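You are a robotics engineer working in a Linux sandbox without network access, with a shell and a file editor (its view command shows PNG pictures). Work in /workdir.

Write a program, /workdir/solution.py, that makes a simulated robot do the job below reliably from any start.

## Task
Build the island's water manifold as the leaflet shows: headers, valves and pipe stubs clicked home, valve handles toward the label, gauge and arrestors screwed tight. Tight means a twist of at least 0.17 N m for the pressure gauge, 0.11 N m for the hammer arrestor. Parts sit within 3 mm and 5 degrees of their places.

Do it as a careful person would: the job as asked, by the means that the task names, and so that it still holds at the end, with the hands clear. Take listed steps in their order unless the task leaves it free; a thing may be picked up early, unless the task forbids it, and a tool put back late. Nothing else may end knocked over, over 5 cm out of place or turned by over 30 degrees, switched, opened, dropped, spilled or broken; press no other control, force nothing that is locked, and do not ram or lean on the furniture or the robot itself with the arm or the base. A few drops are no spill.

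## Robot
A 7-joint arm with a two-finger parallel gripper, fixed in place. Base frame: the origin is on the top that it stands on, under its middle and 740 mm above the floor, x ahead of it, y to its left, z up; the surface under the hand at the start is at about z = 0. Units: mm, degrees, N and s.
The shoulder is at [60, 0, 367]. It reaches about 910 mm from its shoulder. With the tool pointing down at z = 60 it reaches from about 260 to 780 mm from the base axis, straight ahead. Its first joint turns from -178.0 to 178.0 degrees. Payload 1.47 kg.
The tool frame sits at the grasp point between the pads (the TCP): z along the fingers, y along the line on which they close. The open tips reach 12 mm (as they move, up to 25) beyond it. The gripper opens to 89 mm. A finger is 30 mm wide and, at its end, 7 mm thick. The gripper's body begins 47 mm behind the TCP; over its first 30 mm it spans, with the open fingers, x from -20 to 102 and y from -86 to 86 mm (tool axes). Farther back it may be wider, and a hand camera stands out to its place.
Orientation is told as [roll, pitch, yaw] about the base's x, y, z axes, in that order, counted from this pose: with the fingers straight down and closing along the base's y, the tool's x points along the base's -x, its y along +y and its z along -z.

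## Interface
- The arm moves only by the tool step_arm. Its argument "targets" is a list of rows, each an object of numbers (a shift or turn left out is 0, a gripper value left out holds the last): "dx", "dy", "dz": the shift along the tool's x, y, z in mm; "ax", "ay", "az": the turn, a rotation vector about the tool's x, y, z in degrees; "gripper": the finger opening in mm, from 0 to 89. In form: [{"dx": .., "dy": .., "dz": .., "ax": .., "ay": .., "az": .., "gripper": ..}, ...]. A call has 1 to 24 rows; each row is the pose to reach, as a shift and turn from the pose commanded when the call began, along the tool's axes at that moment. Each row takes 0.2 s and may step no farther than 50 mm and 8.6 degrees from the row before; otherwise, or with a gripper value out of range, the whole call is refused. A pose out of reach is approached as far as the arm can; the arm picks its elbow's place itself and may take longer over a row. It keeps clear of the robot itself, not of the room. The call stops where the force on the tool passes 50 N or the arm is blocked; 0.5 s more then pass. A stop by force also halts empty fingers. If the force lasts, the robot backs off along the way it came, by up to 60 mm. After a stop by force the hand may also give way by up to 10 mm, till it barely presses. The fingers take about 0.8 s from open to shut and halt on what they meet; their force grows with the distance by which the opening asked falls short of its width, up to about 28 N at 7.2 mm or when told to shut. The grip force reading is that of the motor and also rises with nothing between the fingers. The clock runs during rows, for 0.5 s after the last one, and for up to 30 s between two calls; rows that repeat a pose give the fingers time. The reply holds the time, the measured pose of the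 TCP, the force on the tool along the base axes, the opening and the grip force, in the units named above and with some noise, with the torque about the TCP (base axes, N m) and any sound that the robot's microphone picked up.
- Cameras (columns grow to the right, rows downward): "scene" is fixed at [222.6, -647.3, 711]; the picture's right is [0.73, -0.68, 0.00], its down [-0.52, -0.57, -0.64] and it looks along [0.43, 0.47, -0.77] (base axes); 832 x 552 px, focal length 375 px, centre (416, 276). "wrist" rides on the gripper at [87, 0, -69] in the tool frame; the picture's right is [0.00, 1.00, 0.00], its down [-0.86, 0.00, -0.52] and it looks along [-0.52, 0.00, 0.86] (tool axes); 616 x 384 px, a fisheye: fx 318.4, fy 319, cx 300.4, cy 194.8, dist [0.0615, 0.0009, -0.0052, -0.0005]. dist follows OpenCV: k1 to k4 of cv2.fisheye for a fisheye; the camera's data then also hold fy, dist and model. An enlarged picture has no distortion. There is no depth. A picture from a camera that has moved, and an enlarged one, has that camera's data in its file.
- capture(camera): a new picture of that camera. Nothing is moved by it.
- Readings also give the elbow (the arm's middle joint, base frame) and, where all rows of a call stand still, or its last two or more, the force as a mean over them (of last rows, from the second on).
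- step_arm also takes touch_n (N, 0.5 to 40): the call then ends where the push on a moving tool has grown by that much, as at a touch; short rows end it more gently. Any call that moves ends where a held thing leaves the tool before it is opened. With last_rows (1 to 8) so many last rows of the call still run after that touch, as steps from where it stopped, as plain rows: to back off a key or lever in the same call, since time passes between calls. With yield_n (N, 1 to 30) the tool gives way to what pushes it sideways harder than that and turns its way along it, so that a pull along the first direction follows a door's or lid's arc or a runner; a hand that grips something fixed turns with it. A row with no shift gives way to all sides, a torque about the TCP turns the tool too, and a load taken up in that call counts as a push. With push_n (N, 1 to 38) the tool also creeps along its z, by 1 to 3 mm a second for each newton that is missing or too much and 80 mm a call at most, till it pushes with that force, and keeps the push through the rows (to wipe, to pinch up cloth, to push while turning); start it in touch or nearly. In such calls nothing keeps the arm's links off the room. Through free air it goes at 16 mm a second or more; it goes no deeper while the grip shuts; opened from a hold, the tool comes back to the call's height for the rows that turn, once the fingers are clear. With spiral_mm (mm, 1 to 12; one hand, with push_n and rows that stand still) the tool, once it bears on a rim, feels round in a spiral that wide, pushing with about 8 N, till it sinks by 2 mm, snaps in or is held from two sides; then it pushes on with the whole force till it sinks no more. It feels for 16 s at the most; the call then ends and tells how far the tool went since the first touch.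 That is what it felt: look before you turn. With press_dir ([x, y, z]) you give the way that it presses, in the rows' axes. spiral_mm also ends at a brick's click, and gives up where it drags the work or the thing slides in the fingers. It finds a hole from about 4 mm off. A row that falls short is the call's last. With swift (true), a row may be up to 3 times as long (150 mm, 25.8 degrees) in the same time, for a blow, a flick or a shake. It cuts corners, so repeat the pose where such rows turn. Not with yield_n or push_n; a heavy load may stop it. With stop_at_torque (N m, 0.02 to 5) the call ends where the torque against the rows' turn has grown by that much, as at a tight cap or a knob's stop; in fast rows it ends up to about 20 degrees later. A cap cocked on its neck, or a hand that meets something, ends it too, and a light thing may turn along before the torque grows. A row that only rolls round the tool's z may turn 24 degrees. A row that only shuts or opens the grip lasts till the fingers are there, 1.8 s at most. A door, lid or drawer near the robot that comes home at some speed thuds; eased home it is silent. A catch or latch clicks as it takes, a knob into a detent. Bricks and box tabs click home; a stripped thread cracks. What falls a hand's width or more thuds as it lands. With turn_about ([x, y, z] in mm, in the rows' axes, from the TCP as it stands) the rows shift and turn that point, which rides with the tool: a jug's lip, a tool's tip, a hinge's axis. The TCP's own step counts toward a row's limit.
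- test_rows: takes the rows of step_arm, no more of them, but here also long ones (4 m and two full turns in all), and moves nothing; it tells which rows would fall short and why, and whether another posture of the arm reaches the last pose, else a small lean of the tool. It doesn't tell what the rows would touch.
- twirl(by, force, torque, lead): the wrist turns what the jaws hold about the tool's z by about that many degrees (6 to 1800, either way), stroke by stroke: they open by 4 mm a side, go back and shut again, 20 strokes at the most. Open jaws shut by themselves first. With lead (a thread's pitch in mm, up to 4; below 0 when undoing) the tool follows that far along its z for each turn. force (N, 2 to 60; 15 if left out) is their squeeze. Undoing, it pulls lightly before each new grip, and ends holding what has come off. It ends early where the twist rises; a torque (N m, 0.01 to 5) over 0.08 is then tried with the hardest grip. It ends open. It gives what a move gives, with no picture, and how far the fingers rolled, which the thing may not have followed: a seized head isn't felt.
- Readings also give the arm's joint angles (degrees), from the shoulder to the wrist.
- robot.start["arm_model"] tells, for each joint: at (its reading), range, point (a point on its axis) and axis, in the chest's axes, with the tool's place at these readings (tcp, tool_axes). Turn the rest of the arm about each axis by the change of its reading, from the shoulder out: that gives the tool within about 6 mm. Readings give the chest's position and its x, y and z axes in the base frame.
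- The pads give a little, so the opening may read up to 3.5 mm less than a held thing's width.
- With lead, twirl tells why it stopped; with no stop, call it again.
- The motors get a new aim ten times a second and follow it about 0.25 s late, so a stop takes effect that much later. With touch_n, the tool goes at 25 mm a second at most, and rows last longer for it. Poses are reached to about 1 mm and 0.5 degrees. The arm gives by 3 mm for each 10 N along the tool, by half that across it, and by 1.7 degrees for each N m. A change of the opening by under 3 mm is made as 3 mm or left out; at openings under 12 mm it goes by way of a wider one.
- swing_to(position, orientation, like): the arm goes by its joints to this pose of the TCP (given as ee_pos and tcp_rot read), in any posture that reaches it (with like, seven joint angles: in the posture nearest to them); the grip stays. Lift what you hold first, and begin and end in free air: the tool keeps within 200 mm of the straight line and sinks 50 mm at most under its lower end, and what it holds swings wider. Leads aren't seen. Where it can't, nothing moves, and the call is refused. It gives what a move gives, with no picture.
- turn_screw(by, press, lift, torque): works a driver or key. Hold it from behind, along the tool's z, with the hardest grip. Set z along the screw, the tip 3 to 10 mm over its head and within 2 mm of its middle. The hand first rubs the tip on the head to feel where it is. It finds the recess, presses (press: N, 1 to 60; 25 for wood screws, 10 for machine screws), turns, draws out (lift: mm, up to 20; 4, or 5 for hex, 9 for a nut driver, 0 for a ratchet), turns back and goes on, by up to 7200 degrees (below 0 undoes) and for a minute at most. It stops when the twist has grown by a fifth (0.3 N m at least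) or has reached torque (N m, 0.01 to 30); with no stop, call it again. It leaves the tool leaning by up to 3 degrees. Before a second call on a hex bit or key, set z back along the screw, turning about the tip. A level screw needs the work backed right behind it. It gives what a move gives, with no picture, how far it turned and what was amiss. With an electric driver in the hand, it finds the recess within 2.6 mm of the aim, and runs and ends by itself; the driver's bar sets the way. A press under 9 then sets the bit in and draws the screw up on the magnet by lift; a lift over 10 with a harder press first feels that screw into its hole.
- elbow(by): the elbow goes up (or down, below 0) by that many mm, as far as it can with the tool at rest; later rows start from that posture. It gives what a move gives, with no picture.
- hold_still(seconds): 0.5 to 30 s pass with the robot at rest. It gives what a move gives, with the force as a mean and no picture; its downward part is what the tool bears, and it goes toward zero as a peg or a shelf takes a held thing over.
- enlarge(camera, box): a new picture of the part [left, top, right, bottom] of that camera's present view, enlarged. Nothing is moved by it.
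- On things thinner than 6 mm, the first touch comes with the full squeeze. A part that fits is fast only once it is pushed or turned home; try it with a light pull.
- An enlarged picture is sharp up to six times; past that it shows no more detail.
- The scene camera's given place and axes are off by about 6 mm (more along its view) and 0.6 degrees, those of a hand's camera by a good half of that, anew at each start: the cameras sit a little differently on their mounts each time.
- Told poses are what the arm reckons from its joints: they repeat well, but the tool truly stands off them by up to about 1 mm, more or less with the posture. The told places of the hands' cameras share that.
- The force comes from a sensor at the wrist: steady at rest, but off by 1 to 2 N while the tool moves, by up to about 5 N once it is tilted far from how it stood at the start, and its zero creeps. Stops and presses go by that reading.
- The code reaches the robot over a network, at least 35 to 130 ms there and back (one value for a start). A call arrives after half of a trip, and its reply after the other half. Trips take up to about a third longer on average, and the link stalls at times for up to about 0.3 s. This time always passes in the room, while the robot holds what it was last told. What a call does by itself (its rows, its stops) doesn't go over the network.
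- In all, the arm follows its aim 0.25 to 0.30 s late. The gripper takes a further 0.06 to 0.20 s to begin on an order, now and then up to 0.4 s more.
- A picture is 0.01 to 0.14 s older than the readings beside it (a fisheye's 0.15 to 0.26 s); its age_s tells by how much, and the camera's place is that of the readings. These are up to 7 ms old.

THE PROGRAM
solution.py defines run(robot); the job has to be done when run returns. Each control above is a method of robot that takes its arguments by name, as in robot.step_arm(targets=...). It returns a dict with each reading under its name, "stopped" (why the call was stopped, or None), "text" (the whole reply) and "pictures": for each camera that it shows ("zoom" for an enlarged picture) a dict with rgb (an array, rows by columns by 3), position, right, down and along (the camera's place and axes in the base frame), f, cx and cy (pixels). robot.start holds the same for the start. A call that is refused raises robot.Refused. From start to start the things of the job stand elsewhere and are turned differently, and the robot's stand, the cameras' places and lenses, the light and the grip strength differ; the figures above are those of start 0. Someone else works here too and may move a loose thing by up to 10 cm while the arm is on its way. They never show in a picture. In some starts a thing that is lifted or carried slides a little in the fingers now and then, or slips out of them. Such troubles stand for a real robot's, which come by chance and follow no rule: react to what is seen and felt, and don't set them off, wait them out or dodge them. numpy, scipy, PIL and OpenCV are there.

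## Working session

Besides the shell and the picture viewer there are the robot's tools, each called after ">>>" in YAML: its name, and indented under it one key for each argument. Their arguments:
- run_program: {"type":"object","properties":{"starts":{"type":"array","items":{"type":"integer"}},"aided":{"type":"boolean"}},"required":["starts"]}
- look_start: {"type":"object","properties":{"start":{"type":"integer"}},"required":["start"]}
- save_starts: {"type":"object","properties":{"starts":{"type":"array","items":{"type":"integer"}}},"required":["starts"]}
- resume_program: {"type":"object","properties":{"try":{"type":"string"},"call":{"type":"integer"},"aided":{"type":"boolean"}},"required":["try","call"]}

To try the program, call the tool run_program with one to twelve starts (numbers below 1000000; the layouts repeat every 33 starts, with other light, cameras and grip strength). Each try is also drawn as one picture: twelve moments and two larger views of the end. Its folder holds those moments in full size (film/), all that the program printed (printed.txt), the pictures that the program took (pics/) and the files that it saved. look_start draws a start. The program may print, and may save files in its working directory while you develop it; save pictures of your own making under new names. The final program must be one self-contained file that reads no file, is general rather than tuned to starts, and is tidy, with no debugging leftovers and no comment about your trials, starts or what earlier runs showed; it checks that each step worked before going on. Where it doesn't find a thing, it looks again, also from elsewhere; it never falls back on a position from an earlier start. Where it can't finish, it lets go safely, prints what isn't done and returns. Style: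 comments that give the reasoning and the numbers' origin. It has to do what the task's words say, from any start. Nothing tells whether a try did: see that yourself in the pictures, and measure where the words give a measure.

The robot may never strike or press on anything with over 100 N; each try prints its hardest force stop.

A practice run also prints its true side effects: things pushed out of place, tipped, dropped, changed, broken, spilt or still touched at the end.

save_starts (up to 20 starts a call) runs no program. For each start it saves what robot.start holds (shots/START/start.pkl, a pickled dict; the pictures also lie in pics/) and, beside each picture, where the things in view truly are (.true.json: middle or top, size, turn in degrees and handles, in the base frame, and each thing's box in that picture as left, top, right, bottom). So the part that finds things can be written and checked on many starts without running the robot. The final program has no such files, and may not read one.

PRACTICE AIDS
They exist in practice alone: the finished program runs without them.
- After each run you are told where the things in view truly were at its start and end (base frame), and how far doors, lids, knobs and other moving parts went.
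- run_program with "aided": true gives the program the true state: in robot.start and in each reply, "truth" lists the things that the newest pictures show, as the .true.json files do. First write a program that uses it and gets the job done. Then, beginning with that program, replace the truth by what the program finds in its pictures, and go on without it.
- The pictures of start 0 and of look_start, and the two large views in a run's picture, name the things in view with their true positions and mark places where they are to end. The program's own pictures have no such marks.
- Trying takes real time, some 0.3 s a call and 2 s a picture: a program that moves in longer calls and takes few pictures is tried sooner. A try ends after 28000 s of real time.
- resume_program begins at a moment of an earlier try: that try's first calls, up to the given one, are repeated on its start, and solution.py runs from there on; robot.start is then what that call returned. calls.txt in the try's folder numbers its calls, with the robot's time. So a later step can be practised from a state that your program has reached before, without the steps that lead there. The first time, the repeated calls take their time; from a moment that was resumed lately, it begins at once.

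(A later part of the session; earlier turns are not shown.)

```bash
cd /workdir && cat src/35_search.py src/40_kinematics.py
```

```text
# ---------------------------------------------------------------------------------------------
# Finding things
# ---------------------------------------------------------------------------------------------

PAIRS = 64
BENCH = (680, 500)  # what lies farther than this from the board's middle is off the bench
# Support and likeness add up to 1.3 or more for a thing in plain view, and under 1 for look-alikes.
SURE, LIKELY = 1.25, 1.05


@functools.cache
def probes(kind, rest, lean):
    """Pairs of points, one on a material and one just off it, as a slanting look would see them.

    lean is the look's slope in quarters. Returns the materials' numbers and points in the kind's
    own frame: first all inner ones, then all outer ones.
    """
    look = inverse(kind.rests[rest]) @ frame((0, 0, 0), (lean[0] / 4, lean[1] / 4, -1), X)
    corners = carry(inverse(look), kind.corners)
    gap = max(3.5, kind.radius / 18)
    step = np.sqrt(np.ptp(corners[:, 0]) * np.ptp(corners[:, 1])) / 40
    low, high = corners.min(0) - gap - 3 * step, corners.max(0) + gap + 3 * step
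    grid = np.stack(np.meshgrid(np.arange(low[0], high[0], step), np.arange(low[1], high[1], step),
                                [low[2]], indexing="ij"), -1)[:, :, 0]
    depth, piece = first_hit([(kind.solids, inverse(look))], grid.reshape(-1, 3), Z[None])
    seen = np.array([solid.colour for solid in kind.solids] + [""])[piece].reshape(grid.shape[:2])
    groups = []
    for number, material in enumerate(MATERIALS):
        if (seen == material).sum() < 6:
            continue
        inset, nearest = distance_transform_edt(seen == material, return_indices=True)
        inner = np.argwhere((inset >= min(gap / 2 / step + 0.5, 0.7 * inset.max()))
                            & (inset <= 2 * gap / step))
        rim = nearest[:, inner[:, 0], inner[:, 1]].T
        outer = np.rint(rim + unit(rim - inner) * (gap / step - 0.5)).astype(int)
        keep = seen[tuple(outer.T)] != material
        level = depth.reshape(seen.shape)[tuple(inner.T)][:, None] * Z
        groups.append(np.column_stack([np.full(len(inner), number), grid[tuple(inner.T)] + level,
                                       grid[tuple(outer.T)] + level])[keep])
    # Small patches tell much for their size, so each material counts by the root of its area.
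    shares = np.concatenate([np.full(len(group), max(1, len(group)) ** -0.5) for group in groups])
    chosen = np.vstack(groups)[np.random.default_rng(0).choice(len(shares), PAIRS, p=shares / shares.sum())]
    return np.tile(chosen[:, 0].astype(int), 2), carry(look, np.vstack([chosen[:, 1:4], chosen[:, 4:]]))


def probe_pixels(view, kind, T):
    """The materials and pixels of the probes for a thing at this pose."""
    rest = int(np.argmax([R[2, :3] @ T[2, :3] for R in kind.rests]))
    ray = kind.rests[rest][:3, :3] @ T[:3, :3].T @ (T[:3, 3] - view.eye)
    lean = np.clip(np.rint(4 * ray[:2] / max(-ray[2], 1)), -6, 6)
    materials, points = probes(kind, rest, tuple(lean))
    return materials, view.pixels(carry(T, points))


def contrasts(maps, materials, pixels):
    """For each pair: how much more the inner pixel shows the material. NaN where one is hidden."""
    at = np.clip(np.rint(pixels).astype(int), 0, np.array(maps.shape[:0:-1]) - 1)
    values = maps[materials, at[..., 1], at[..., 0]]
    return np.clip(values[..., :PAIRS] - values[..., PAIRS:], 0, 1)


def likeness(views, kind, T):
    """How well (0 to 1) the views show the thing there, and how much of it the best one takes in."""
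    totals, weights, best = np.zeros(len(MATERIALS)), np.full(len(MATERIALS), 1e-9), 0.0
    for view in views:
        materials, pixels = probe_pixels(view, kind, T)
        values = contrasts(view.maps, materials, pixels)
        seen = np.isfinite(values)
        nearness = (400 / np.linalg.norm(T[:3, 3] - view.eye)) ** 4
        np.add.at(totals, materials[:PAIRS][seen], nearness * values[seen])
        np.add.at(weights, materials[:PAIRS][seen], nearness)
        best = max(best, seen.mean())
    # A look-alike mostly lacks one of the materials, so the weakest of the main ones counts extra.
    weakest = (totals / weights)[weights > 0.12 * weights.sum()].min()
    return 0.7 * totals.sum() / weights.sum() + 0.3 * weakest, best


def sweep(view, kind, rest, level, free):
    """Tries a resting thing at all free pixels and turns. Returns the best (score, pose) pairs."""
    R = kind.rests[rest]
    above = carry(R, kind.solids[0].middle) + 400 * Z
    key = kind.solids[first_hit([(kind.solids, R)], above, -Z[None])[1][0]]
    key = kind.solids[0] if key.colour == "plain" else key
    anchor = carry(R, key.middle)
    size = kind.radius * view.focal[0] / view.eye[2]  # in pixels
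    stride = max(2, int(size / 28))
    shown = view.maps[MATERIALS.index(key.colour)]
    shown = np.nan_to_num(shown, nan=np.nanmedian(shown))
    if key.colour in ("white", "black"):
        shown = shown - cv2.blur(shown, (int(4 * size),) * 2)
    free = free & (cv2.dilate(shown, np.ones((5, 5))) > 0.4)  # spread over glare and print
    seeds = np.argwhere(free[::stride, ::stride])[:, ::-1] * stride
    step = np.clip(500 / kind.radius, 4, 12)
    yaws = [0] if kind.round and abs(R[2, 2]) > 0.99 else np.arange(0, 360, step)
    turned = [turn(Z, yaw) @ shifted(R, -anchor) for yaw in yaws]
    tiles = seeds // (20 * min(stride, 3)) @ [1, 1000]
    found = []
    for tile in np.unique(tiles):
        own = seeds[tiles == tile]
        place = view.on_level(own.mean(0), level + anchor[2])
        materials, pixels = zip(*[probe_pixels(view, kind, shifted(T, place)) for T in turned])
        values = contrasts(view.maps, np.array(materials), pixels + (own - own.mean(0))[:, None, None])
        scores = np.nan_to_num(values, nan=0.2).mean(-1)
        places = view.on_level(own, level + anchor[2])
        for _ in range(2):
            seed, yaw = np.unravel_index(scores.argmax(), scores.shape)
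            found.append((scores[seed, yaw], shifted(turned[yaw], places[seed])))
            scores[np.linalg.norm(places - places[seed], axis=1) < 20] = 0
    return [entry for entry in found if entry[0] > 0.27]


def resting_freedoms(kind, T, slack=1.0):
    """A thing slides and turns freely on its surface; slack lets it lean or lie higher."""
    middle = T[:3, 3]
    lean = slack * 60 / kind.radius
    freedoms = [(X, None, 10), (Y, None, 10), (Z, None, slack * 40 / kind.radius), (Z, middle, 10),
                (X, middle, lean), (Y, middle, lean)]
    return freedoms + ([(T[:3, 2], middle, 8 * slack)] if kind.name == "valve" else [])


class Thing:
    """A thing that has been seen. Once built in, it is no longer free to be anywhere else."""

    def __init__(self, kind, T, built=False):
        self.kind, self.pose, self.built = kind, T, built
        self.clicked, self.mishaps = False, 0

    @property
    def body(self):
        return self.kind.solids, self.pose

    @property
    def place(self):
        return self.pose[:3, 3]

    @property
    def points(self):
        return carry(self.pose, self.kind.points)

    def gap(self, points):
        """How far each point lies outside the thing."""
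        own = carry(inverse(self.pose), points)
        return np.min([solid.outside(own) for solid in self.kind.solids], axis=0)


def neighbours(things, kind, T):
    """The bodies that are near enough to hide a part of a thing at this pose."""
    return [thing.body for thing in things
            if np.linalg.norm(thing.place - T[:3, 3]) < thing.kind.radius + kind.radius + 60
            or thing.kind is LEAFLET]


def overlap(one, other):
    """Whether a piece of one lies in the other. Stubs do stand in their holder."""
    cores = carry(one.pose, [solid.middle for solid in one.kind.solids])
    return other.gap(cores).min() < 1 and (one.kind.name, other.kind) != ("stub", PIPE_HOLDER)


def alike(kind, A, B):
    """Whether two poses show the same thing lying the same way."""
    here, there = (carry(T, [solid.middle for solid in kind.solids]) for T in (A, B))
    apart = np.linalg.norm(here[:, None] - there, axis=2).min(1).max()
    return apart < max(10, kind.radius / 8) and abs(abs(A[2, 2]) - abs(B[2, 2])) < 0.3


def best_views(views, kind, T, count):
    def worth(view):
        return likeness([view], kind, T)[1] ** 2 * view.focal[0] / np.linalg.norm(T[:3, 3] - view.eye)
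    return sorted(views, key=worth, reverse=True)[:count]


def locate(views, kind, known, wanted, least=LIKELY):
    """Finds up to so many more things of this kind. The views have the known ones struck out."""
    boards = [thing for thing in known if thing.kind is BOARD]
    checked = []

    def check(rests):
        candidates = []
        if kind is LEAFLET and boards:
            # It is too large and too printed for the sweep to be sure of; it faces the work.
            candidates = [(1, boards[0].pose @ pose((x, y, -BOARD_TOP)) @ turn(Z, yaw)) for x, y, yaw in
                          itertools.product(range(-120, 121, 20), range(150, 311, 20), range(-20, 21, 4))]
        for view in views:
            on_board = view.covered([board.body for board in boards])
            for rest in rests:
                candidates += sweep(view, kind, rest, 0, view.unexplained & ~on_board)
                candidates += sweep(view, kind, rest, BOARD_TOP, view.unexplained & on_board)
        candidates = [entry for entry in candidates
                      if all((np.abs(carry(inverse(board.pose), entry[1][:3, 3])[:2]) < BENCH).all()
                             for board in boards)]
        candidates.sort(key=lambda entry: -entry[0] - likeness(views, kind, entry[1])[0])
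        tried = []
        for _, T in candidates:
            if any(overlap(Thing(kind, T), thing) for thing in known) or any(alike(kind, T, old) for old in tried):
                continue
            fitted, met = fit(best_views(views, kind, T, 3), kind.solids, T, resting_freedoms(kind, T),
                              max(6, kind.radius / 12), neighbours(known, kind, T))
            tried.append(T)
            checked.append((met + likeness(views, kind, fitted)[0], Thing(kind, fitted)))
            note(kind, "candidate", fitted[:3, 3], fitted[:3, 2], round(met, 2), round(checked[-1][0] - met, 2))  #DBG
            if len(tried) >= (wanted + 2 if len(best(SURE)) == wanted else 3 * wanted + 6):
                break

    def best(least):
        chosen = []
        for merit, thing in sorted(checked, key=lambda entry: -entry[0]):
            if merit > least and not any(overlap(thing, other) for other in chosen):
                chosen.append(thing)
        return chosen[:wanted]

    check(range(kind.usual))
    if len(best(LIKELY)) < wanted and len(kind.rests) > kind.usual:
        check(range(kind.usual, len(kind.rests)))
    found = best(least)
    for view in views:
        view.strike_out(found)
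    return found


def in_view(view, thing, others):
    """The share of a thing that a view takes in, with nothing else in front of it."""
    points = thing.points[::len(thing.kind.points) // 80]
    depths = np.linalg.norm(points - view.eye, axis=1)
    nearer = first_hit(others + view.hiders, view.eye, unit(points - view.eye))[0] < depths - 2
    return (view.shows(view.pixels(points)) & ~nearer).mean()


def at_rest(kind, T, level):
    """The pose nearest to T in which the thing rests on a surface at this height."""
    def unlike(rest):
        tipped = abs(rest[2, 2] - T[2, 2]) if kind.round else angle_between(rest[2, :3], T[2, :3]) / 57
        return tipped + abs(level + rest[2, 3] - T[2, 3]) / 100

    if kind.name in ("valve", "stub") and min(kind.rests, key=lambda rest: -rest[2, :3] @ T[2, :3])[2, :3] @ T[2, :3] < 0.3:
        T = T @ END_OVER_END
    rest = min(kind.rests, key=unlike)
    lengthwise = 2 if abs(rest[2, 2]) < 0.9 else 0
    yaw = azimuth(T[:3, lengthwise]) - azimuth(rest[:3, lengthwise])
    return pose((*T[:2, 3], level)) @ turn(Z, yaw) @ rest


def refit(views, thing, others, level):
    """A loose thing's pose and support: resting on this level, unless it clearly leans on something."""
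    kind = thing.kind
    T = at_rest(kind, thing.pose, level)
    flat, flat_met = fit(views, kind.solids, T, resting_freedoms(kind, T, 0.5), 7, others)
    if flat_met > 0.62:
        return flat, flat_met
    tipped, met = fit(views, kind.solids, thing.pose, resting_freedoms(kind, thing.pose, 4), 7, others)
    possible = carry(tipped, kind.corners)[:, 2].min() > level - 2
    return (tipped, met) if possible and met > flat_met + 0.15 else (flat, flat_met)


def refit_held(views, kind, T, width, others):
    """The pose of a part in the fingers that should be at T, or None if it can't be made out.

    Between the pads it can slide, tip about the closing line, and roll about its own axis. The
    first view is the wrist's, which looks along the plane of these moves and hardly sees depth.
    """
    across, closing, along = views[0].carrier[:3, :3].T
    pads = carry(views[0].carrier, Z * (fingertip(width) - 8))
    lengthwise = 0 if kind.name == "header" else 2

    def attempt(start, slack):
        freedoms = [(across, None, slack), (along, None, slack), (closing, None, 0.5),
                    (closing, pads, 1.5 * slack), (across, pads, 0.3), (along, pads, 0.3)]
        rolling = [] if kind.round else [(start[:3, lengthwise], start[:3, 3], slack)]
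        fitted, share = fit(views, kind.solids, start, freedoms + rolling, 2.5 * slack, others, LEN)
        # Poses are compared by length of rim, since one that hides half of the part has a high share.
        length = sum(Outline(view, kind.solids, fitted, others).search(1.5, LEN).matched(fitted) for view in views)
        return length, share, fitted

    length, share, fitted = attempt(T, 1)
    note("  hold", kind, "still", length, share, off(T, fitted))  #DBG
    if share < GOOD:
        starts = [turn(closing, tip, pads) @ shifted(T, T[:3, lengthwise] * slide)
                  for tip, slide in itertools.product((0, -12, 12, -26, 26), (0, -8, 8))]
        slid = max((attempt(start, 3) for start in starts), key=lambda entry: entry[0])
        note("  hold", kind, "slid", *slid[:2], off(T, slid[2]))  #DBG
        if slid[0] > GAIN * length:
            length, share, fitted = slid
    if share < 0.4:
        return None
    # The pictures and the plan of the grasp are each good to about 0.7 mm.
    moved = np.linalg.norm(carry(fitted, kind.corners) - carry(T, kind.corners), axis=1).mean()
    return blend(T, fitted, 0.5 + 0.5 * ramp(moved, 1.5, 3.5))


LEN, GOOD, GAIN = True, 0.72, 1.2
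def bench_grey(pictures):
    """The camera's colour cast, from the grey bench that fills most of the pictures' middles."""
    rgb = np.vstack([cv2.blur(np.float32(rgb), (5, 5))[60:-60:4, 120:-120:4].reshape(-1, 3)
                     for rgb in pictures])
    rgb = rgb[(rgb.min(1) > 35) & (rgb.max(1) < 235)]
    tints = rgb / rgb.mean(1, keepdims=True)
    grey = np.ones(3)
    for spread in (0.4, 0.25, 0.15, 0.1):
        grey = np.median(tints[np.ptp(tints / grey, axis=1) < spread], axis=0)
    return grey

# ---------------------------------------------------------------------------------------------
# The arm's kinematics (link vectors and ranges as robot.start["arm_model"] gives them)
# ---------------------------------------------------------------------------------------------

SHOULDER = np.array([60.0, 0, 367])
UPPER_ARM = np.array([52.5, 0, 293])
FOREARM = np.array([-77.5, 0, 342.5])
WRIST_TO_TOOL = np.array([-76, 0, 246.8])
RANGES = np.array([[-175, 175], [-116, 118], [-175, 175], [-3, 181], [-175, 175], [-95, 178],
                   [-175, 175]])
FINGERS_DOWN = pose(rotation=np.diag([-1.0, 1, -1]))  # where roll, pitch and yaw count from


def about(axis, radians):
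    """Rotation matrices about the y (1) or z (2) axis, for an array of angles."""
    a, b = (axis + 1) % 3, (axis + 2) % 3
    R = np.zeros(np.shape(radians) + (3, 3))
    R[..., axis, axis] = 1
    R[..., a, a] = R[..., b, b] = np.cos(radians)
    R[..., b, a] = np.sin(radians)
    R[..., a, b] = -R[..., b, a]
    return R


def forward(joints):
    """For rows of joint angles: the tool's poses, and the frames of the forearm and the wrist."""
    a = np.radians(np.atleast_2d(joints)).T
    upper = about(2, a[0]) @ about(1, a[1]) @ about(2, a[2])
    fore = upper @ about(1, a[3])
    wrist = fore @ about(2, a[4]) @ about(1, a[5])
    frames = np.tile(np.eye(4), (3, a.shape[1], 1, 1))
    frames[:, :, :3, :3] = wrist @ about(2, a[6] + np.pi), fore, wrist
    frames[1, :, :3, 3] = SHOULDER + upper @ UPPER_ARM
    frames[2, :, :3, 3] = frames[1, :, :3, 3] + fore @ FOREARM
    frames[0, :, :3, 3] = frames[2, :, :3, 3] + wrist @ WRIST_TO_TOOL
    return frames


def postures(T, rolls=np.arange(-168.0, 169, 2)):
    """Joint angles that give this tool pose: for each angle of the last joint, in closed form.

    The last joint fixes the wrist's centre, its distance from the shoulder fixes the elbow's
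    angle, and the arm then swivels till the forearm stands square to the sixth joint's axis.
    """
    wrist = T[:3, :3] @ about(2, -np.radians(rolls) - np.pi)
    span = T[:3, 3] - wrist @ WRIST_TO_TOOL - SHOULDER
    upper, fore = np.linalg.norm(UPPER_ARM), np.linalg.norm(FOREARM)
    cosine = ((span ** 2).sum(1) - upper ** 2 - fore ** 2) / (2 * upper * fore)
    bend = (np.arccos(np.clip(cosine, -1, 1)) + np.arctan2(UPPER_ARM[0], UPPER_ARM[2])
            - np.arctan2(FOREARM[0], FOREARM[2]))
    elbow = about(1, bend)
    own_span = unit(UPPER_ARM + elbow @ FOREARM)
    own_side = np.cross(Y, own_span)
    own = np.stack([own_span, own_side, np.cross(own_span, own_side)], 1)
    span, hinge = unit(span), wrist[:, :, 1]
    lean = (hinge * span).sum(1)
    across = unit(hinge - lean[:, None] * span)
    swivel = -(elbow[:, :, 2] * own_span).sum(1) * lean / (
        (elbow[:, :, 2] * own_side).sum(1) * (hinge * across).sum(1) + 1e-9)
    real = (np.abs(cosine) < 1) & (np.abs(swivel) < 1)
    rest = np.sqrt(np.clip(1 - swivel ** 2, 0, 1))[:, None] * np.cross(span, across)
    found = []
    for side in (swivel[:, None] * across + rest, swivel[:, None] * across - rest):
        A = np.stack([span, side, np.cross(span, side)], 2) @ own
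        B = (A @ elbow).transpose(0, 2, 1) @ wrist
        for s in (1, -1):
            found.append(np.column_stack([
                np.arctan2(s * A[:, 1, 2], s * A[:, 0, 2]), s * np.arccos(np.clip(A[:, 2, 2], -1, 1)),
                np.arctan2(s * A[:, 2, 1], -s * A[:, 2, 0]), bend, np.arctan2(-B[:, 0, 1], B[:, 1, 1]),
                np.arctan2(-B[:, 2, 0], B[:, 2, 2]), np.radians(rolls)])[real])
    joints = np.degrees(np.vstack(found))
    return joints[allowed(joints)]


def nearest_posture(T, joints, tolerance=0.3):
    """The posture that the arm comes to when it moves from these joint angles to T, or None."""
    joints = np.array(joints, float)
    for _ in range(20):
        tools = forward(joints + np.vstack([np.zeros(7), 0.01 * np.eye(7)]))[0]
        turns = Rotation.from_matrix(T[:3, :3] @ tools[:, :3, :3].transpose(0, 2, 1)).as_rotvec()
        misses = np.hstack([T[:3, 3] - tools[:, :3, 3], 300 * turns])
        if np.linalg.norm(misses[0]) < tolerance:
            return joints if room(joints).min() > 2 else None
        free = ramp(room(joints), 3, 12)  # a joint near its end takes no part
        slopes = (misses[0] - misses[1:]) / 0.01 * free[:, None]
        step = free * (slopes @ np.linalg.solve(slopes.T @ slopes + 0.1 * tolerance * np.eye(6), misses[0]))
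        joints += step / max(1, np.abs(step).max() / 4)
    return None


def allowed(joints):
    """Within range, with the elbow up and the hand not folded in against the forearm."""
    return ((room(joints).min(1) > 2) & (joints[:, 1] > -55) & (joints[:, 1] < 85)
            & (np.abs(joints[:, 2]) < 100) & (joints[:, 5] < 120))


def folded(joints):
    """With the upper arm leaning this far back, swing_to refuses a posture; straight rows reach it."""
    return joints[..., 1] < -33


def room(joints):
    """Degrees left to the nearer end of each joint's range."""
    return np.minimum(joints - RANGES[:, 0], RANGES[:, 1] - joints)


def strain(joints):
    """Low for an easy posture: elbow up, wrist not flipped, no joint near its end, not stretched."""
    return ((joints[:, 2] / 50) ** 2 + (joints[:, 4] / 110) ** 2 + ramp(joints[:, 3], 50, 25) * 4
            + (ramp(room(joints), 22, 0) ** 2).sum(1) * 3 + folded(joints))


# The forearm and the wrist in the frames of forward(), as they hide things from the fixed camera.
FOREARM_SHAPE = [lathe("plain", [(-65, 65), (65, 65)], axis=Y, sides=10),
                 lathe("plain", [(20, 55), (390, 58)], (-77, 0, 0), sides=10)]
WRIST_SHAPE = [lathe("plain", [(-50, 54), (90, 46)], (-76, 0, 0), sides=10)]
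```

```bash
cd /workdir && cat src/45_grasps.py src/50_planning.py
```

```text
# ---------------------------------------------------------------------------------------------
# Grasps
# ---------------------------------------------------------------------------------------------

class Grasp:
    """The tool's pose in a thing's frame, the width that it closes on, and how poor a hold it is."""

    def __init__(self, T, width, cost):
        self.pose, self.width, self.cost = T, width, cost


# Holds on round parts: the tool's slant from the part's axis, the height of the fingertips'
# middle on that axis, and a cost. A lying part has to be stood up, so its best holds slant by
# 50 to 60 degrees: the hand then clears both the bench and the header. On a valve the fingers
# stay on the cuff, over the handle.
HOLDS = {
    "valve": (26.3, [(0, 12, 0), (25, 15, 0.3), (40, 18, 0.8), (50, 19.5, 0.3), (60, 21, 0), (70, 22.5, 0.3),
                     (90, 23.5, 0.5)]),
    "stub": (16, [(0, 27, 0), (20, 25, 0.2), (35, 22, 0.4), (50, 18, 0.6), (60, 12, 0.8), (90, 0, 1)]),
    "arrestor": (25, [(0, 29, 0), (25, 26, 0.2), (40, 12, 0.5), (50, 5, 0), (50, 22, 0.4), (60, 8, 0.1),
                      (60, 24, 0.5), (60, -10, 0.5), (70, 10, 0.5), (90, 5, 0.5), (90, 28, 1), (90, -12, 1),
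                      (115, 8, 1), (130, 8, 1), (180, -14, 1)]),
    "gauge": (50.8, [(0, 13, 0), (20, 11, 0.1), (35, 10, 0.2), (50, 10, 0.4), (65, 11, 0.7), (90, 12, 1),
                     (120, 12, 0.5), (130, 11, 0.5), (150, 10, 0.5), (180, 8, 0.5)]),
}


def slanted(slant, height, depth, width, flip):
    """A hold on a cylinder about z, from its +x side; the tips' middle is depth past the axis."""
    tip = turn(Y, slant) @ frame((0, 0, 0), -Z, flip * X)
    return pose((-depth, 0, height)) @ tip @ pose(-Z * fingertip(width))


def round_grasps(kind, T):
    """Holds from all sides of a round part; of one that lies, only those from above."""
    width, holds = HOLDS[kind.name]
    ends = (UPRIGHT, END_OVER_END) if kind.name in ("valve", "stub") else (UPRIGHT,)
    holds = list(itertools.product(ends, holds, (1, -1)))
    if abs(T[2, 2]) > 0.9:
        return [Grasp(end @ turn(Z, side) @ slanted(slant, height, 3 if slant % 180 else 0, width, flip), width, cost)
                for end, (slant, height, cost), flip in holds for side in range(0, 360 if slant % 180 else 180, 20)]
    found = []

    def add(end, side, hold, width, cost, spare):
        """Draws the hold back, by spare at most, till the fingers stay 2.2 mm over the bench."""
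        turned = end @ turn(Z, azimuth((T @ end)[2, :3]) + side)
        tips = np.vstack([solid.corners for opening in (width, width + 8) for solid in finger_shapes(opening)])
        back = max(0, 2.2 - carry(T @ turned @ hold, tips)[:, 2].min()) / (T @ turned)[2, 0]
        if back < spare:
            found.append(Grasp(turned @ pose(X * back) @ hold, width, cost + 2 * ramp(back / spare, 0.5, 1)))

    for (end, (slant, height, cost), flip), side in itertools.product(holds, (0, -10, 10, -20, 20, -30, 30)):
        # The lower corner of a tip, 15 mm from its middle, has to pass the axis by 2 mm.
        spare = 2 + 15 * abs(np.cos(np.radians(slant)))
        add(end, side, slanted(slant, height, 4, width, flip), width, cost + abs(side) / 30, spare)
    if kind.name == "valve":
        # One that lies along a wall, or far out, can still be taken by its two ends.
        for side, aside, flip in itertools.product(range(-48, 49, 8), (0, -7, 7, -13, 13), (1, -1)):
            hold = frame((fingertip(60) - 8, aside, 0), -X, flip * Y)
            add(UPRIGHT, side, hold, 60, 1 + abs(aside) / 15 + abs(side) / 60, 14)
    return found


@functools.cache
def header_grasps(kind):
    """Holds on the tube. Its weight and its two clips both have their middle near x = 5."""
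    found = []
    for x, roll, pitch, flip in itertools.product(
            (5, -6, -18, 18, 30, 41, 55, -35), (0, -20, 20, -38, 38, -52, 52, -70, 70, -90, 90),
            (0, -20, 20, -35, 35), (1, -1)):
        hold = turn(X, roll) @ turn(Y, -90) @ slanted(90 + pitch, -x, 6 if roll % 90 == 0 else 3, 28.4, flip)
        # The camera can't make out what comes nearer than 45 mm.
        near = np.linalg.norm(kind.points - carry(hold, CAMERA[:3, 3]), axis=1).min()
        found.append(Grasp(hold, 28.4, abs(x - 5) / 30 + abs(pitch) / 40 + abs(roll) / 50 + ramp(near, 45, 25)))
    return found


def grasps(kind, T, mishaps=0):
    """The grasps of a thing at this pose that come from above, the firmest first.

    After mishaps with the thing their order is stirred, so that a poor grasp is not tried for ever.
    """
    found, stir = [], np.random.default_rng(mishaps)
    for grasp in header_grasps(kind) if kind.name == "header" else round_grasps(kind, T):
        tilt = angle_between((T @ grasp.pose)[:3, 2], -Z)
        if tilt < 62:
            cost = grasp.cost + ramp(tilt, 42, 62) + min(mishaps, 2) * stir.random()
            found.append(Grasp(grasp.pose, grasp.width, cost))
    return sorted(found, key=lambda grasp: grasp.cost)

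# ---------------------------------------------------------------------------------------------
# Planning
# ---------------------------------------------------------------------------------------------

LIFT = 70  # straight moves to and from a thing are this long
SIDE_LIMIT = 700  # the bench ends 600 mm each side of the board; a wall and a next bench follow
STAND_POINTS = np.vstack([solid.surface(9) for solid in STAND])
# The arm as balls: (frame of forward(), centre, radius).
ARM_BALLS = [(1, (0, 0, 0), 72), (1, (-70, 0, 70), 60), (1, (-77, 0, 150), 55), (1, (-77, 0, 230), 55),
             (2, (0, 0, 0), 62), (2, (-76, 0, 0), 58), (2, (-76, 0, 45), 46)]


@functools.cache
def hand_points(width, coarse=False):
    """Points on the fingers, and on the rest of the hand, in the tool frame."""
    shapes = finger_shapes(width)
    return (np.vstack([solid.surface(9 if coarse else 3) for solid in shapes[:4]]),
            np.vstack([solid.surface(18 if coarse else 9) for solid in shapes[4:] + HAND_BODY]))


@functools.cache
def own_tree(kind):
    return cKDTree(kind.points)


def leaves_room(kind, grasp):
    """Whether the hand, 3 mm a side from the hold, is clear of the thing's other parts."""
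    fingers, body = (carry(grasp.pose, points) for points in hand_points(round(grasp.width + 6)))
    return (own_tree(kind).query(fingers, distance_upper_bound=2)[0].min() > 1.5
            and own_tree(kind).query(body, distance_upper_bound=6)[0].min() > 5)


class Stance:
    """A pose of the tool at a thing, with the opening, the way out and the posture at its end."""

    def __init__(self, tool, opening, way, joints, cost):
        self.tool, self.opening, self.way, self.joints, self.cost = tool, opening, way, joints, cost

    @property
    def above(self):
        return shifted(self.tool, self.way * LIFT)


class Space:
    """What the robot has to keep clear of: the things, its own stand, the bench and the sides."""

    def __init__(self, things, floor=0):
        self.things, self.floor = things, floor
        self.board = next((thing.pose for thing in things if thing.kind is BOARD), None)
        self.tree = cKDTree(np.vstack([STAND_POINTS] + [thing.points for thing in things]))
        self.known = {}

    def gaps(self, points, limit):
        """Each point's distance from all but the bench, up to the limit."""
        gaps = np.minimum(self.tree.query(points, distance_upper_bound=limit)[0], limit)
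        if self.board is not None:
            gaps = np.minimum(gaps, SIDE_LIMIT - np.abs((points - self.board[:3, 3]) @ self.board[:3, 0]))
        return gaps

    def arm_gaps(self, joints, held):
        """For rows of joint angles: the arm's distance from all else, and from these points of the hand."""
        frames = forward(joints)
        centres = np.stack([frames[k, :, :3, :3] @ centre + frames[k, :, :3, 3] for k, centre, _ in ARM_BALLS], 1)
        radii = np.array([radius for _, _, radius in ARM_BALLS])
        gaps = (np.minimum(self.gaps(centres, 130), centres[..., 2] - self.floor) - radii).min(1)
        upper_arm = SHOULDER + np.linspace(0, 1, 5)[:, None] * (frames[1, :, None, :3, 3] - SHOULDER)
        links = np.concatenate([upper_arm, centres[:, 1:4]], 1) - frames[0, :, None, :3, 3]
        own = cKDTree(held).query(links @ frames[0, :, :3, :3])[0].min(1) - 58
        return np.minimum(gaps, own)

    def hand_cost(self, T, width, way):
        """0 where the hand has ample room all the way out from this pose, inf where it has none."""
        fingers, body = (carry(T, points) for points in hand_points(width))
        if fingers[:, 2].min() < 1.2 or body[:, 2].min() < 6:
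            return np.inf
        finger_gap, body_gap = 4.5, 16
        for out in (0, 12, 30, 50, LIFT):
            finger_gap = min(finger_gap, self.gaps(fingers + out * way, finger_gap).min())
            body_gap = min(body_gap, self.gaps(body + out * way, body_gap).min())
            if finger_gap < 1.5 or body_gap < 5:
                return np.inf
        return 2 * ramp(finger_gap, 4.5, 1.5) ** 2 + 2 * ramp(body_gap, 16, 5) ** 2

    def posture(self, T, way, width):
        """The cost of the easiest posture at T, and that posture at the end of the way out."""
        options = postures(T)
        if len(options):
            gaps = self.arm_gaps(options, hand_points(width, True)[1])
            costs = np.where(gaps > 5, strain(options) + 2 * ramp(gaps, 30, 5) ** 2, np.inf)
            above = nearest_posture(shifted(T, way * LIFT), options[costs.argmin()])
            if above is not None and allowed(above[None])[0]:
                return costs.min() + folded(above), above
        return np.inf, None

    def stance(self, T, width):
        """How the hand can close on, or let go of, something this wide at T; None if it can't."""
        key = (width, T.round(1).tobytes())
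            self.known[key] = None
            way = unit(Z - T[:3, 1] * T[2, 1])  # as near to straight up as the fingers allow
            tight, wide = round(width + 6), round(width + 11)
            # Wide fingers forgive more, but only the tight ones show that nothing else lies between.
            if self.hand_cost(T, tight, way) < np.inf:
                cost, opening = min((self.hand_cost(T, wide, way), wide), (self.hand_cost(T, tight, way), tight))
                effort, joints = self.posture(T, way, opening)
                if effort < np.inf:
                    self.known[key] = Stance(T, opening, way, joints, cost + effort)

    def put(self, grasp, goals, joints=None):
        """The best (cost, goal, stance) for a thing in this grasp, of (cost, pose) goals; or None."""
        best = None
        for cost, goal in sorted(goals, key=lambda entry: entry[0]):
            if best and cost >= best[0] - 0.3:
                break
            T = goal @ grasp.pose
            stance = self.stance(T, grasp.width) if T[2, 2] < -0.25 else None
            if stance:
                # Turning the wrist over needs a high, wide swing, which is best done empty-handed.
                swing = 0 if joints is None else np.abs(stance.joints - joints)[2:6].max() / 120
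                if not best or cost + stance.cost + swing < best[0]:
                    best = (cost + stance.cost + swing, goal, stance)
        return best

    def transfer(self, kind, T, goals, mishaps=0, first=False):
        """The best (cost, grasp, stance, goal) that takes a thing from T to a goal in one go, or None."""
        best = None
        for grasp in grasps(kind, T, mishaps):
            if best and (first or grasp.cost > best[0] - 0.5):
                break
            if not any((goal @ grasp.pose)[2, 2] < -0.25 for _, goal in goals):
                continue
            pick = self.stance(T @ grasp.pose, grasp.width)
            if pick and (not best or grasp.cost + pick.cost < best[0] - 0.3) and leaves_room(kind, grasp):
                put = self.put(grasp, goals, pick.joints)
                if put and (not best or grasp.cost + pick.cost + put[0] < best[0]):
                    best = (grasp.cost + pick.cost + put[0], grasp, pick, put[1])
        return best

    def pressing(self, point, opening):
        """The stance for the fingertips on a point, as upright as the arm can manage; or None."""
        best = (np.inf, None)
        for tilt in (0, 8, 16):
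            for side, roll in itertools.product(range(0, 360 if tilt else 1, 60), range(0, 360, 30)):
                tip = pose(point) @ turn(heading(side), tilt) @ frame((0, 0, 0), -Z, heading(roll))
                stance = self.stance(tip @ pose(-Z * fingertip(opening)), opening - 6) if tilt / 2 < best[0] else None
                if stance and stance.cost + tilt / 2 < best[0]:
                    best = (stance.cost + tilt / 2, stance)
        return best[1]

    def stroke(self, T, width, wanted):
        """For turning what the tool holds at T about z: (start pose, posture above it, angle) or None.

        The angle has the sign of the wanted one, and is as much of it as the hand has room for.
        """
        opening = round(width + 10)
        turned = {spin: T @ turn(Z, spin) for spin in range(0, 360, 15)}
        costs = {spin: self.hand_cost(turned[spin], opening, Z) for spin in turned}
        body = hand_points(opening, True)[1]
        best = None
        for first, count in itertools.product(turned, (10, 8, 6, 4, 2, 1)):
            angle = np.sign(wanted) * min(15 * count, abs(wanted))
            cost = (max(costs[(first + 15 * k * int(np.sign(wanted))) % 360] for k in range(count + 1))
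                    + (min(abs(wanted), 150) - abs(angle)) / 40)
            if 15 * count > abs(wanted) + 29 or cost >= (best[0] if best else np.inf):
                continue
            options = postures(turned[first])
            ends = [options + np.eye(7)[6] * angle * share for share in (0, 0.5, 1)]
            if len(options):
                gaps = np.min([self.arm_gaps(joints, body) for joints in ends], axis=0)
                efforts = np.where(allowed(ends[-1]) & (gaps > 5), cost + 2 * ramp(gaps, 30, 5) ** 2
                                   + np.maximum(strain(ends[0]), strain(ends[-1])), np.inf)
                above = nearest_posture(shifted(turned[first], Z * 45), options[efforts.argmin()])
                if above is not None and efforts.min() + folded(above) < (best[0] if best else np.inf):
                    best = (efforts.min() + folded(above), turned[first], above, angle)
        return best and best[1:]

    def free_spots(self, near):
        """The four best places on the bench to set something down: roomy, in easy reach, near."""
        grid = np.stack(np.meshgrid(np.arange(-470, 471, 30), np.arange(-240, 301, 30), [-BOARD_TOP]), -1)
        spots = carry(self.board, grid.reshape(-1, 3))
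        room = cKDTree(self.tree.data[:, :2]).query(spots[:, :2])[0]
        reach = np.linalg.norm((spots - SHOULDER)[:, :2], axis=1)
        worth = (np.minimum(room, 160) - np.maximum(np.abs(reach - 440) - 100, 0)
                 - 0.05 * np.linalg.norm(spots - near, axis=1))
        chosen = []
        for _ in range(4):
            chosen.append(spots[worth.argmax()])
            worth[np.linalg.norm(spots - chosen[-1], axis=1) < 110] = -np.inf
        return chosen

    def layovers(self, thing, goals):
        """(cost, pose) pairs for setting a thing down, by how well it can go on from there."""
        kind, found = thing.kind, []
        for spot in self.free_spots(thing.place):
            for rest, yaw in itertools.product(kind.perches, range(0, 360, 30)):
                T = pose(spot) @ turn(Z, yaw) @ rest
                if self.gaps(carry(T, kind.points), 25).min() < 25:
                    continue
                onward = self.transfer(kind, T, goals, first=True) if goals else None
                found.append((onward[0] if onward else 20, T))
                if onward and kind.name == "header":
                    # Let go 14 degrees short of upright, it drops onto its feet.
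                    found += [(onward[0] + 0.5, pose(spot) @ turn(Z, yaw) @ kind.resting(turn(X, lean)))
                              for lean in (-14, 14)]
            if sum(cost < 20 for cost, _ in found) >= 12:
                break
        return found

    def way_out(self, thing, tool, width):
        """The shifts that bring a held thing out from under the plate, if it lies there."""
        points = thing.points

        def roofed(shift, heights):
            return any(PLATE.outside(points + shift + Z * height).min() < 3 for height in heights)

        if not roofed(0, range(0, 105, 15)):
            return []
        hand = carry(tool, np.vstack(hand_points(round(width), True)))
        options = []
        for lift, length, bearing in itertools.product((26, 12, 2), (25, 50, 90, 140), range(0, 360, 30)):
            slide = Z * lift + heading(bearing) * length
            if roofed(0, [lift]) or roofed(slide - heading(bearing) * 8, range(0, 105, 15)):
                continue
            path = [slide - heading(bearing) * length * share for share in (0.7, 0.35, 0)]
            if min(self.gaps(hand + shift, 5).min() for shift in path) == 5 and len(postures(shifted(tool, slide))):
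                brushed = sum((self.gaps(points + shift, 3) < 3).sum() for shift in path)
                options.append((length + 5 * brushed - lift, lift, tuple(slide)))
        return [Z * min(options)[1], np.array(min(options)[2])] if options else None

    def route(self, start, end, width, load):
        """Joint angles to pass through from start to end, with these points of a held thing."""
        held = np.vstack(hand_points(round(width), True) + (load,))

        def gaps(joints):
            tools = forward(joints)[0]
            points = held @ tools[:, :3, :3].transpose(0, 2, 1) + tools[:, None, :3, 3]
            hand = np.minimum(self.gaps(points, 40), points[..., 2] - self.floor).min(1)
            return np.minimum(hand, self.arm_gaps(joints, held) + 15)

        @functools.cache
        def risk(a, b):
            steps = np.linspace(a, b, int(np.abs(np.subtract(a, b)).max() / 3) + 2)
            room = gaps(steps)
            return 60 * (ramp(room, 40, 10) ** 2).sum() if room.min() > least else np.inf

        def ways_up(joints):
            """From a posture: as it is, or straight up; and from there with the elbow drawn high."""
            ways = [[joints]]
            for height in (70, 150, 240):
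                above = nearest_posture(shifted(forward(joints)[0, 0], Z * height), ways[-1][-1], 20)
                ways += [ways[-1] + [above]] if above is not None else []
            for way, share in itertools.product(ways[::2], (0.4, 1)):
                high = way[-1].copy()
                high[[1, 3]] += share * ((np.clip(high[1], -30, -15), 105) - high[[1, 3]])
                high[5] -= (high - way[-1])[[1, 3]].sum() * np.cos(np.radians(high[4]))
                ways += [way + [high]] if allowed(high[None])[0] else []
            return ways

        def length(path):
            return np.abs(np.diff(path, axis=0)).max(1).sum() + (20 + 60 * folded(np.array(path))).sum()

        least = min(12, gaps(np.array([start, end])).min() - 3)
        best, chosen = np.inf, None
        for path in sorted((out + back[::-1] for out in ways_up(start) for back in ways_up(end)), key=length):
            if length(path) > best:
                break
            cost = length(path) + sum(risk(tuple(a), tuple(b)) for a, b in itertools.pairwise(path))
            if cost < best:
                best, chosen = cost, path[1:]
        return chosen

    def lookout(self, point, distance, joints, bearing=None, roll=None):
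        """A posture from which the wrist camera sees the point: from above, or from this bearing."""
        hiders = [(STAND, np.eye(4))] + [thing.body for thing in self.things if thing.kind is LEAFLET]
        options = []
        for slant, side in [(0, 0)] + list(itertools.product((18, 35), range(0, 360, 45))):
            back = Z * np.cos(np.radians(slant)) + heading(side) * np.sin(np.radians(slant))
            wanted = Z if bearing is None else unit(Z + 0.55 * heading(bearing))
            eye = point + back * distance
            if first_hit(hiders, eye, -back[None])[0][0] < distance - 20:
                continue
            for turned in range(0, 360, 45):
                T = frame(eye, -back, heading(turned)) @ inverse(CAMERA)
                found = postures(T, np.arange(-168.0, 169, 4))
                found = found[~folded(found)]
                if len(found):
                    costs = strain(found) + np.abs(found - joints).max(1) / 150
                    twist = 0 if roll is None else angle_between(heading(turned), heading(roll)) / 30
                    options.append((costs.min() + angle_between(back, wanted) / 12 + twist, found[costs.argmin()]))
        hand = np.vstack(hand_points(89, True))
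        for _, option in sorted(options, key=lambda entry: entry[0]):
            points = carry(forward(option)[0, 0], hand)
            if min(self.gaps(points, 30).min(), points[:, 2].min() - self.floor, self.arm_gaps(option, hand)[0] + 10) > 25:
                return option
        return None
```

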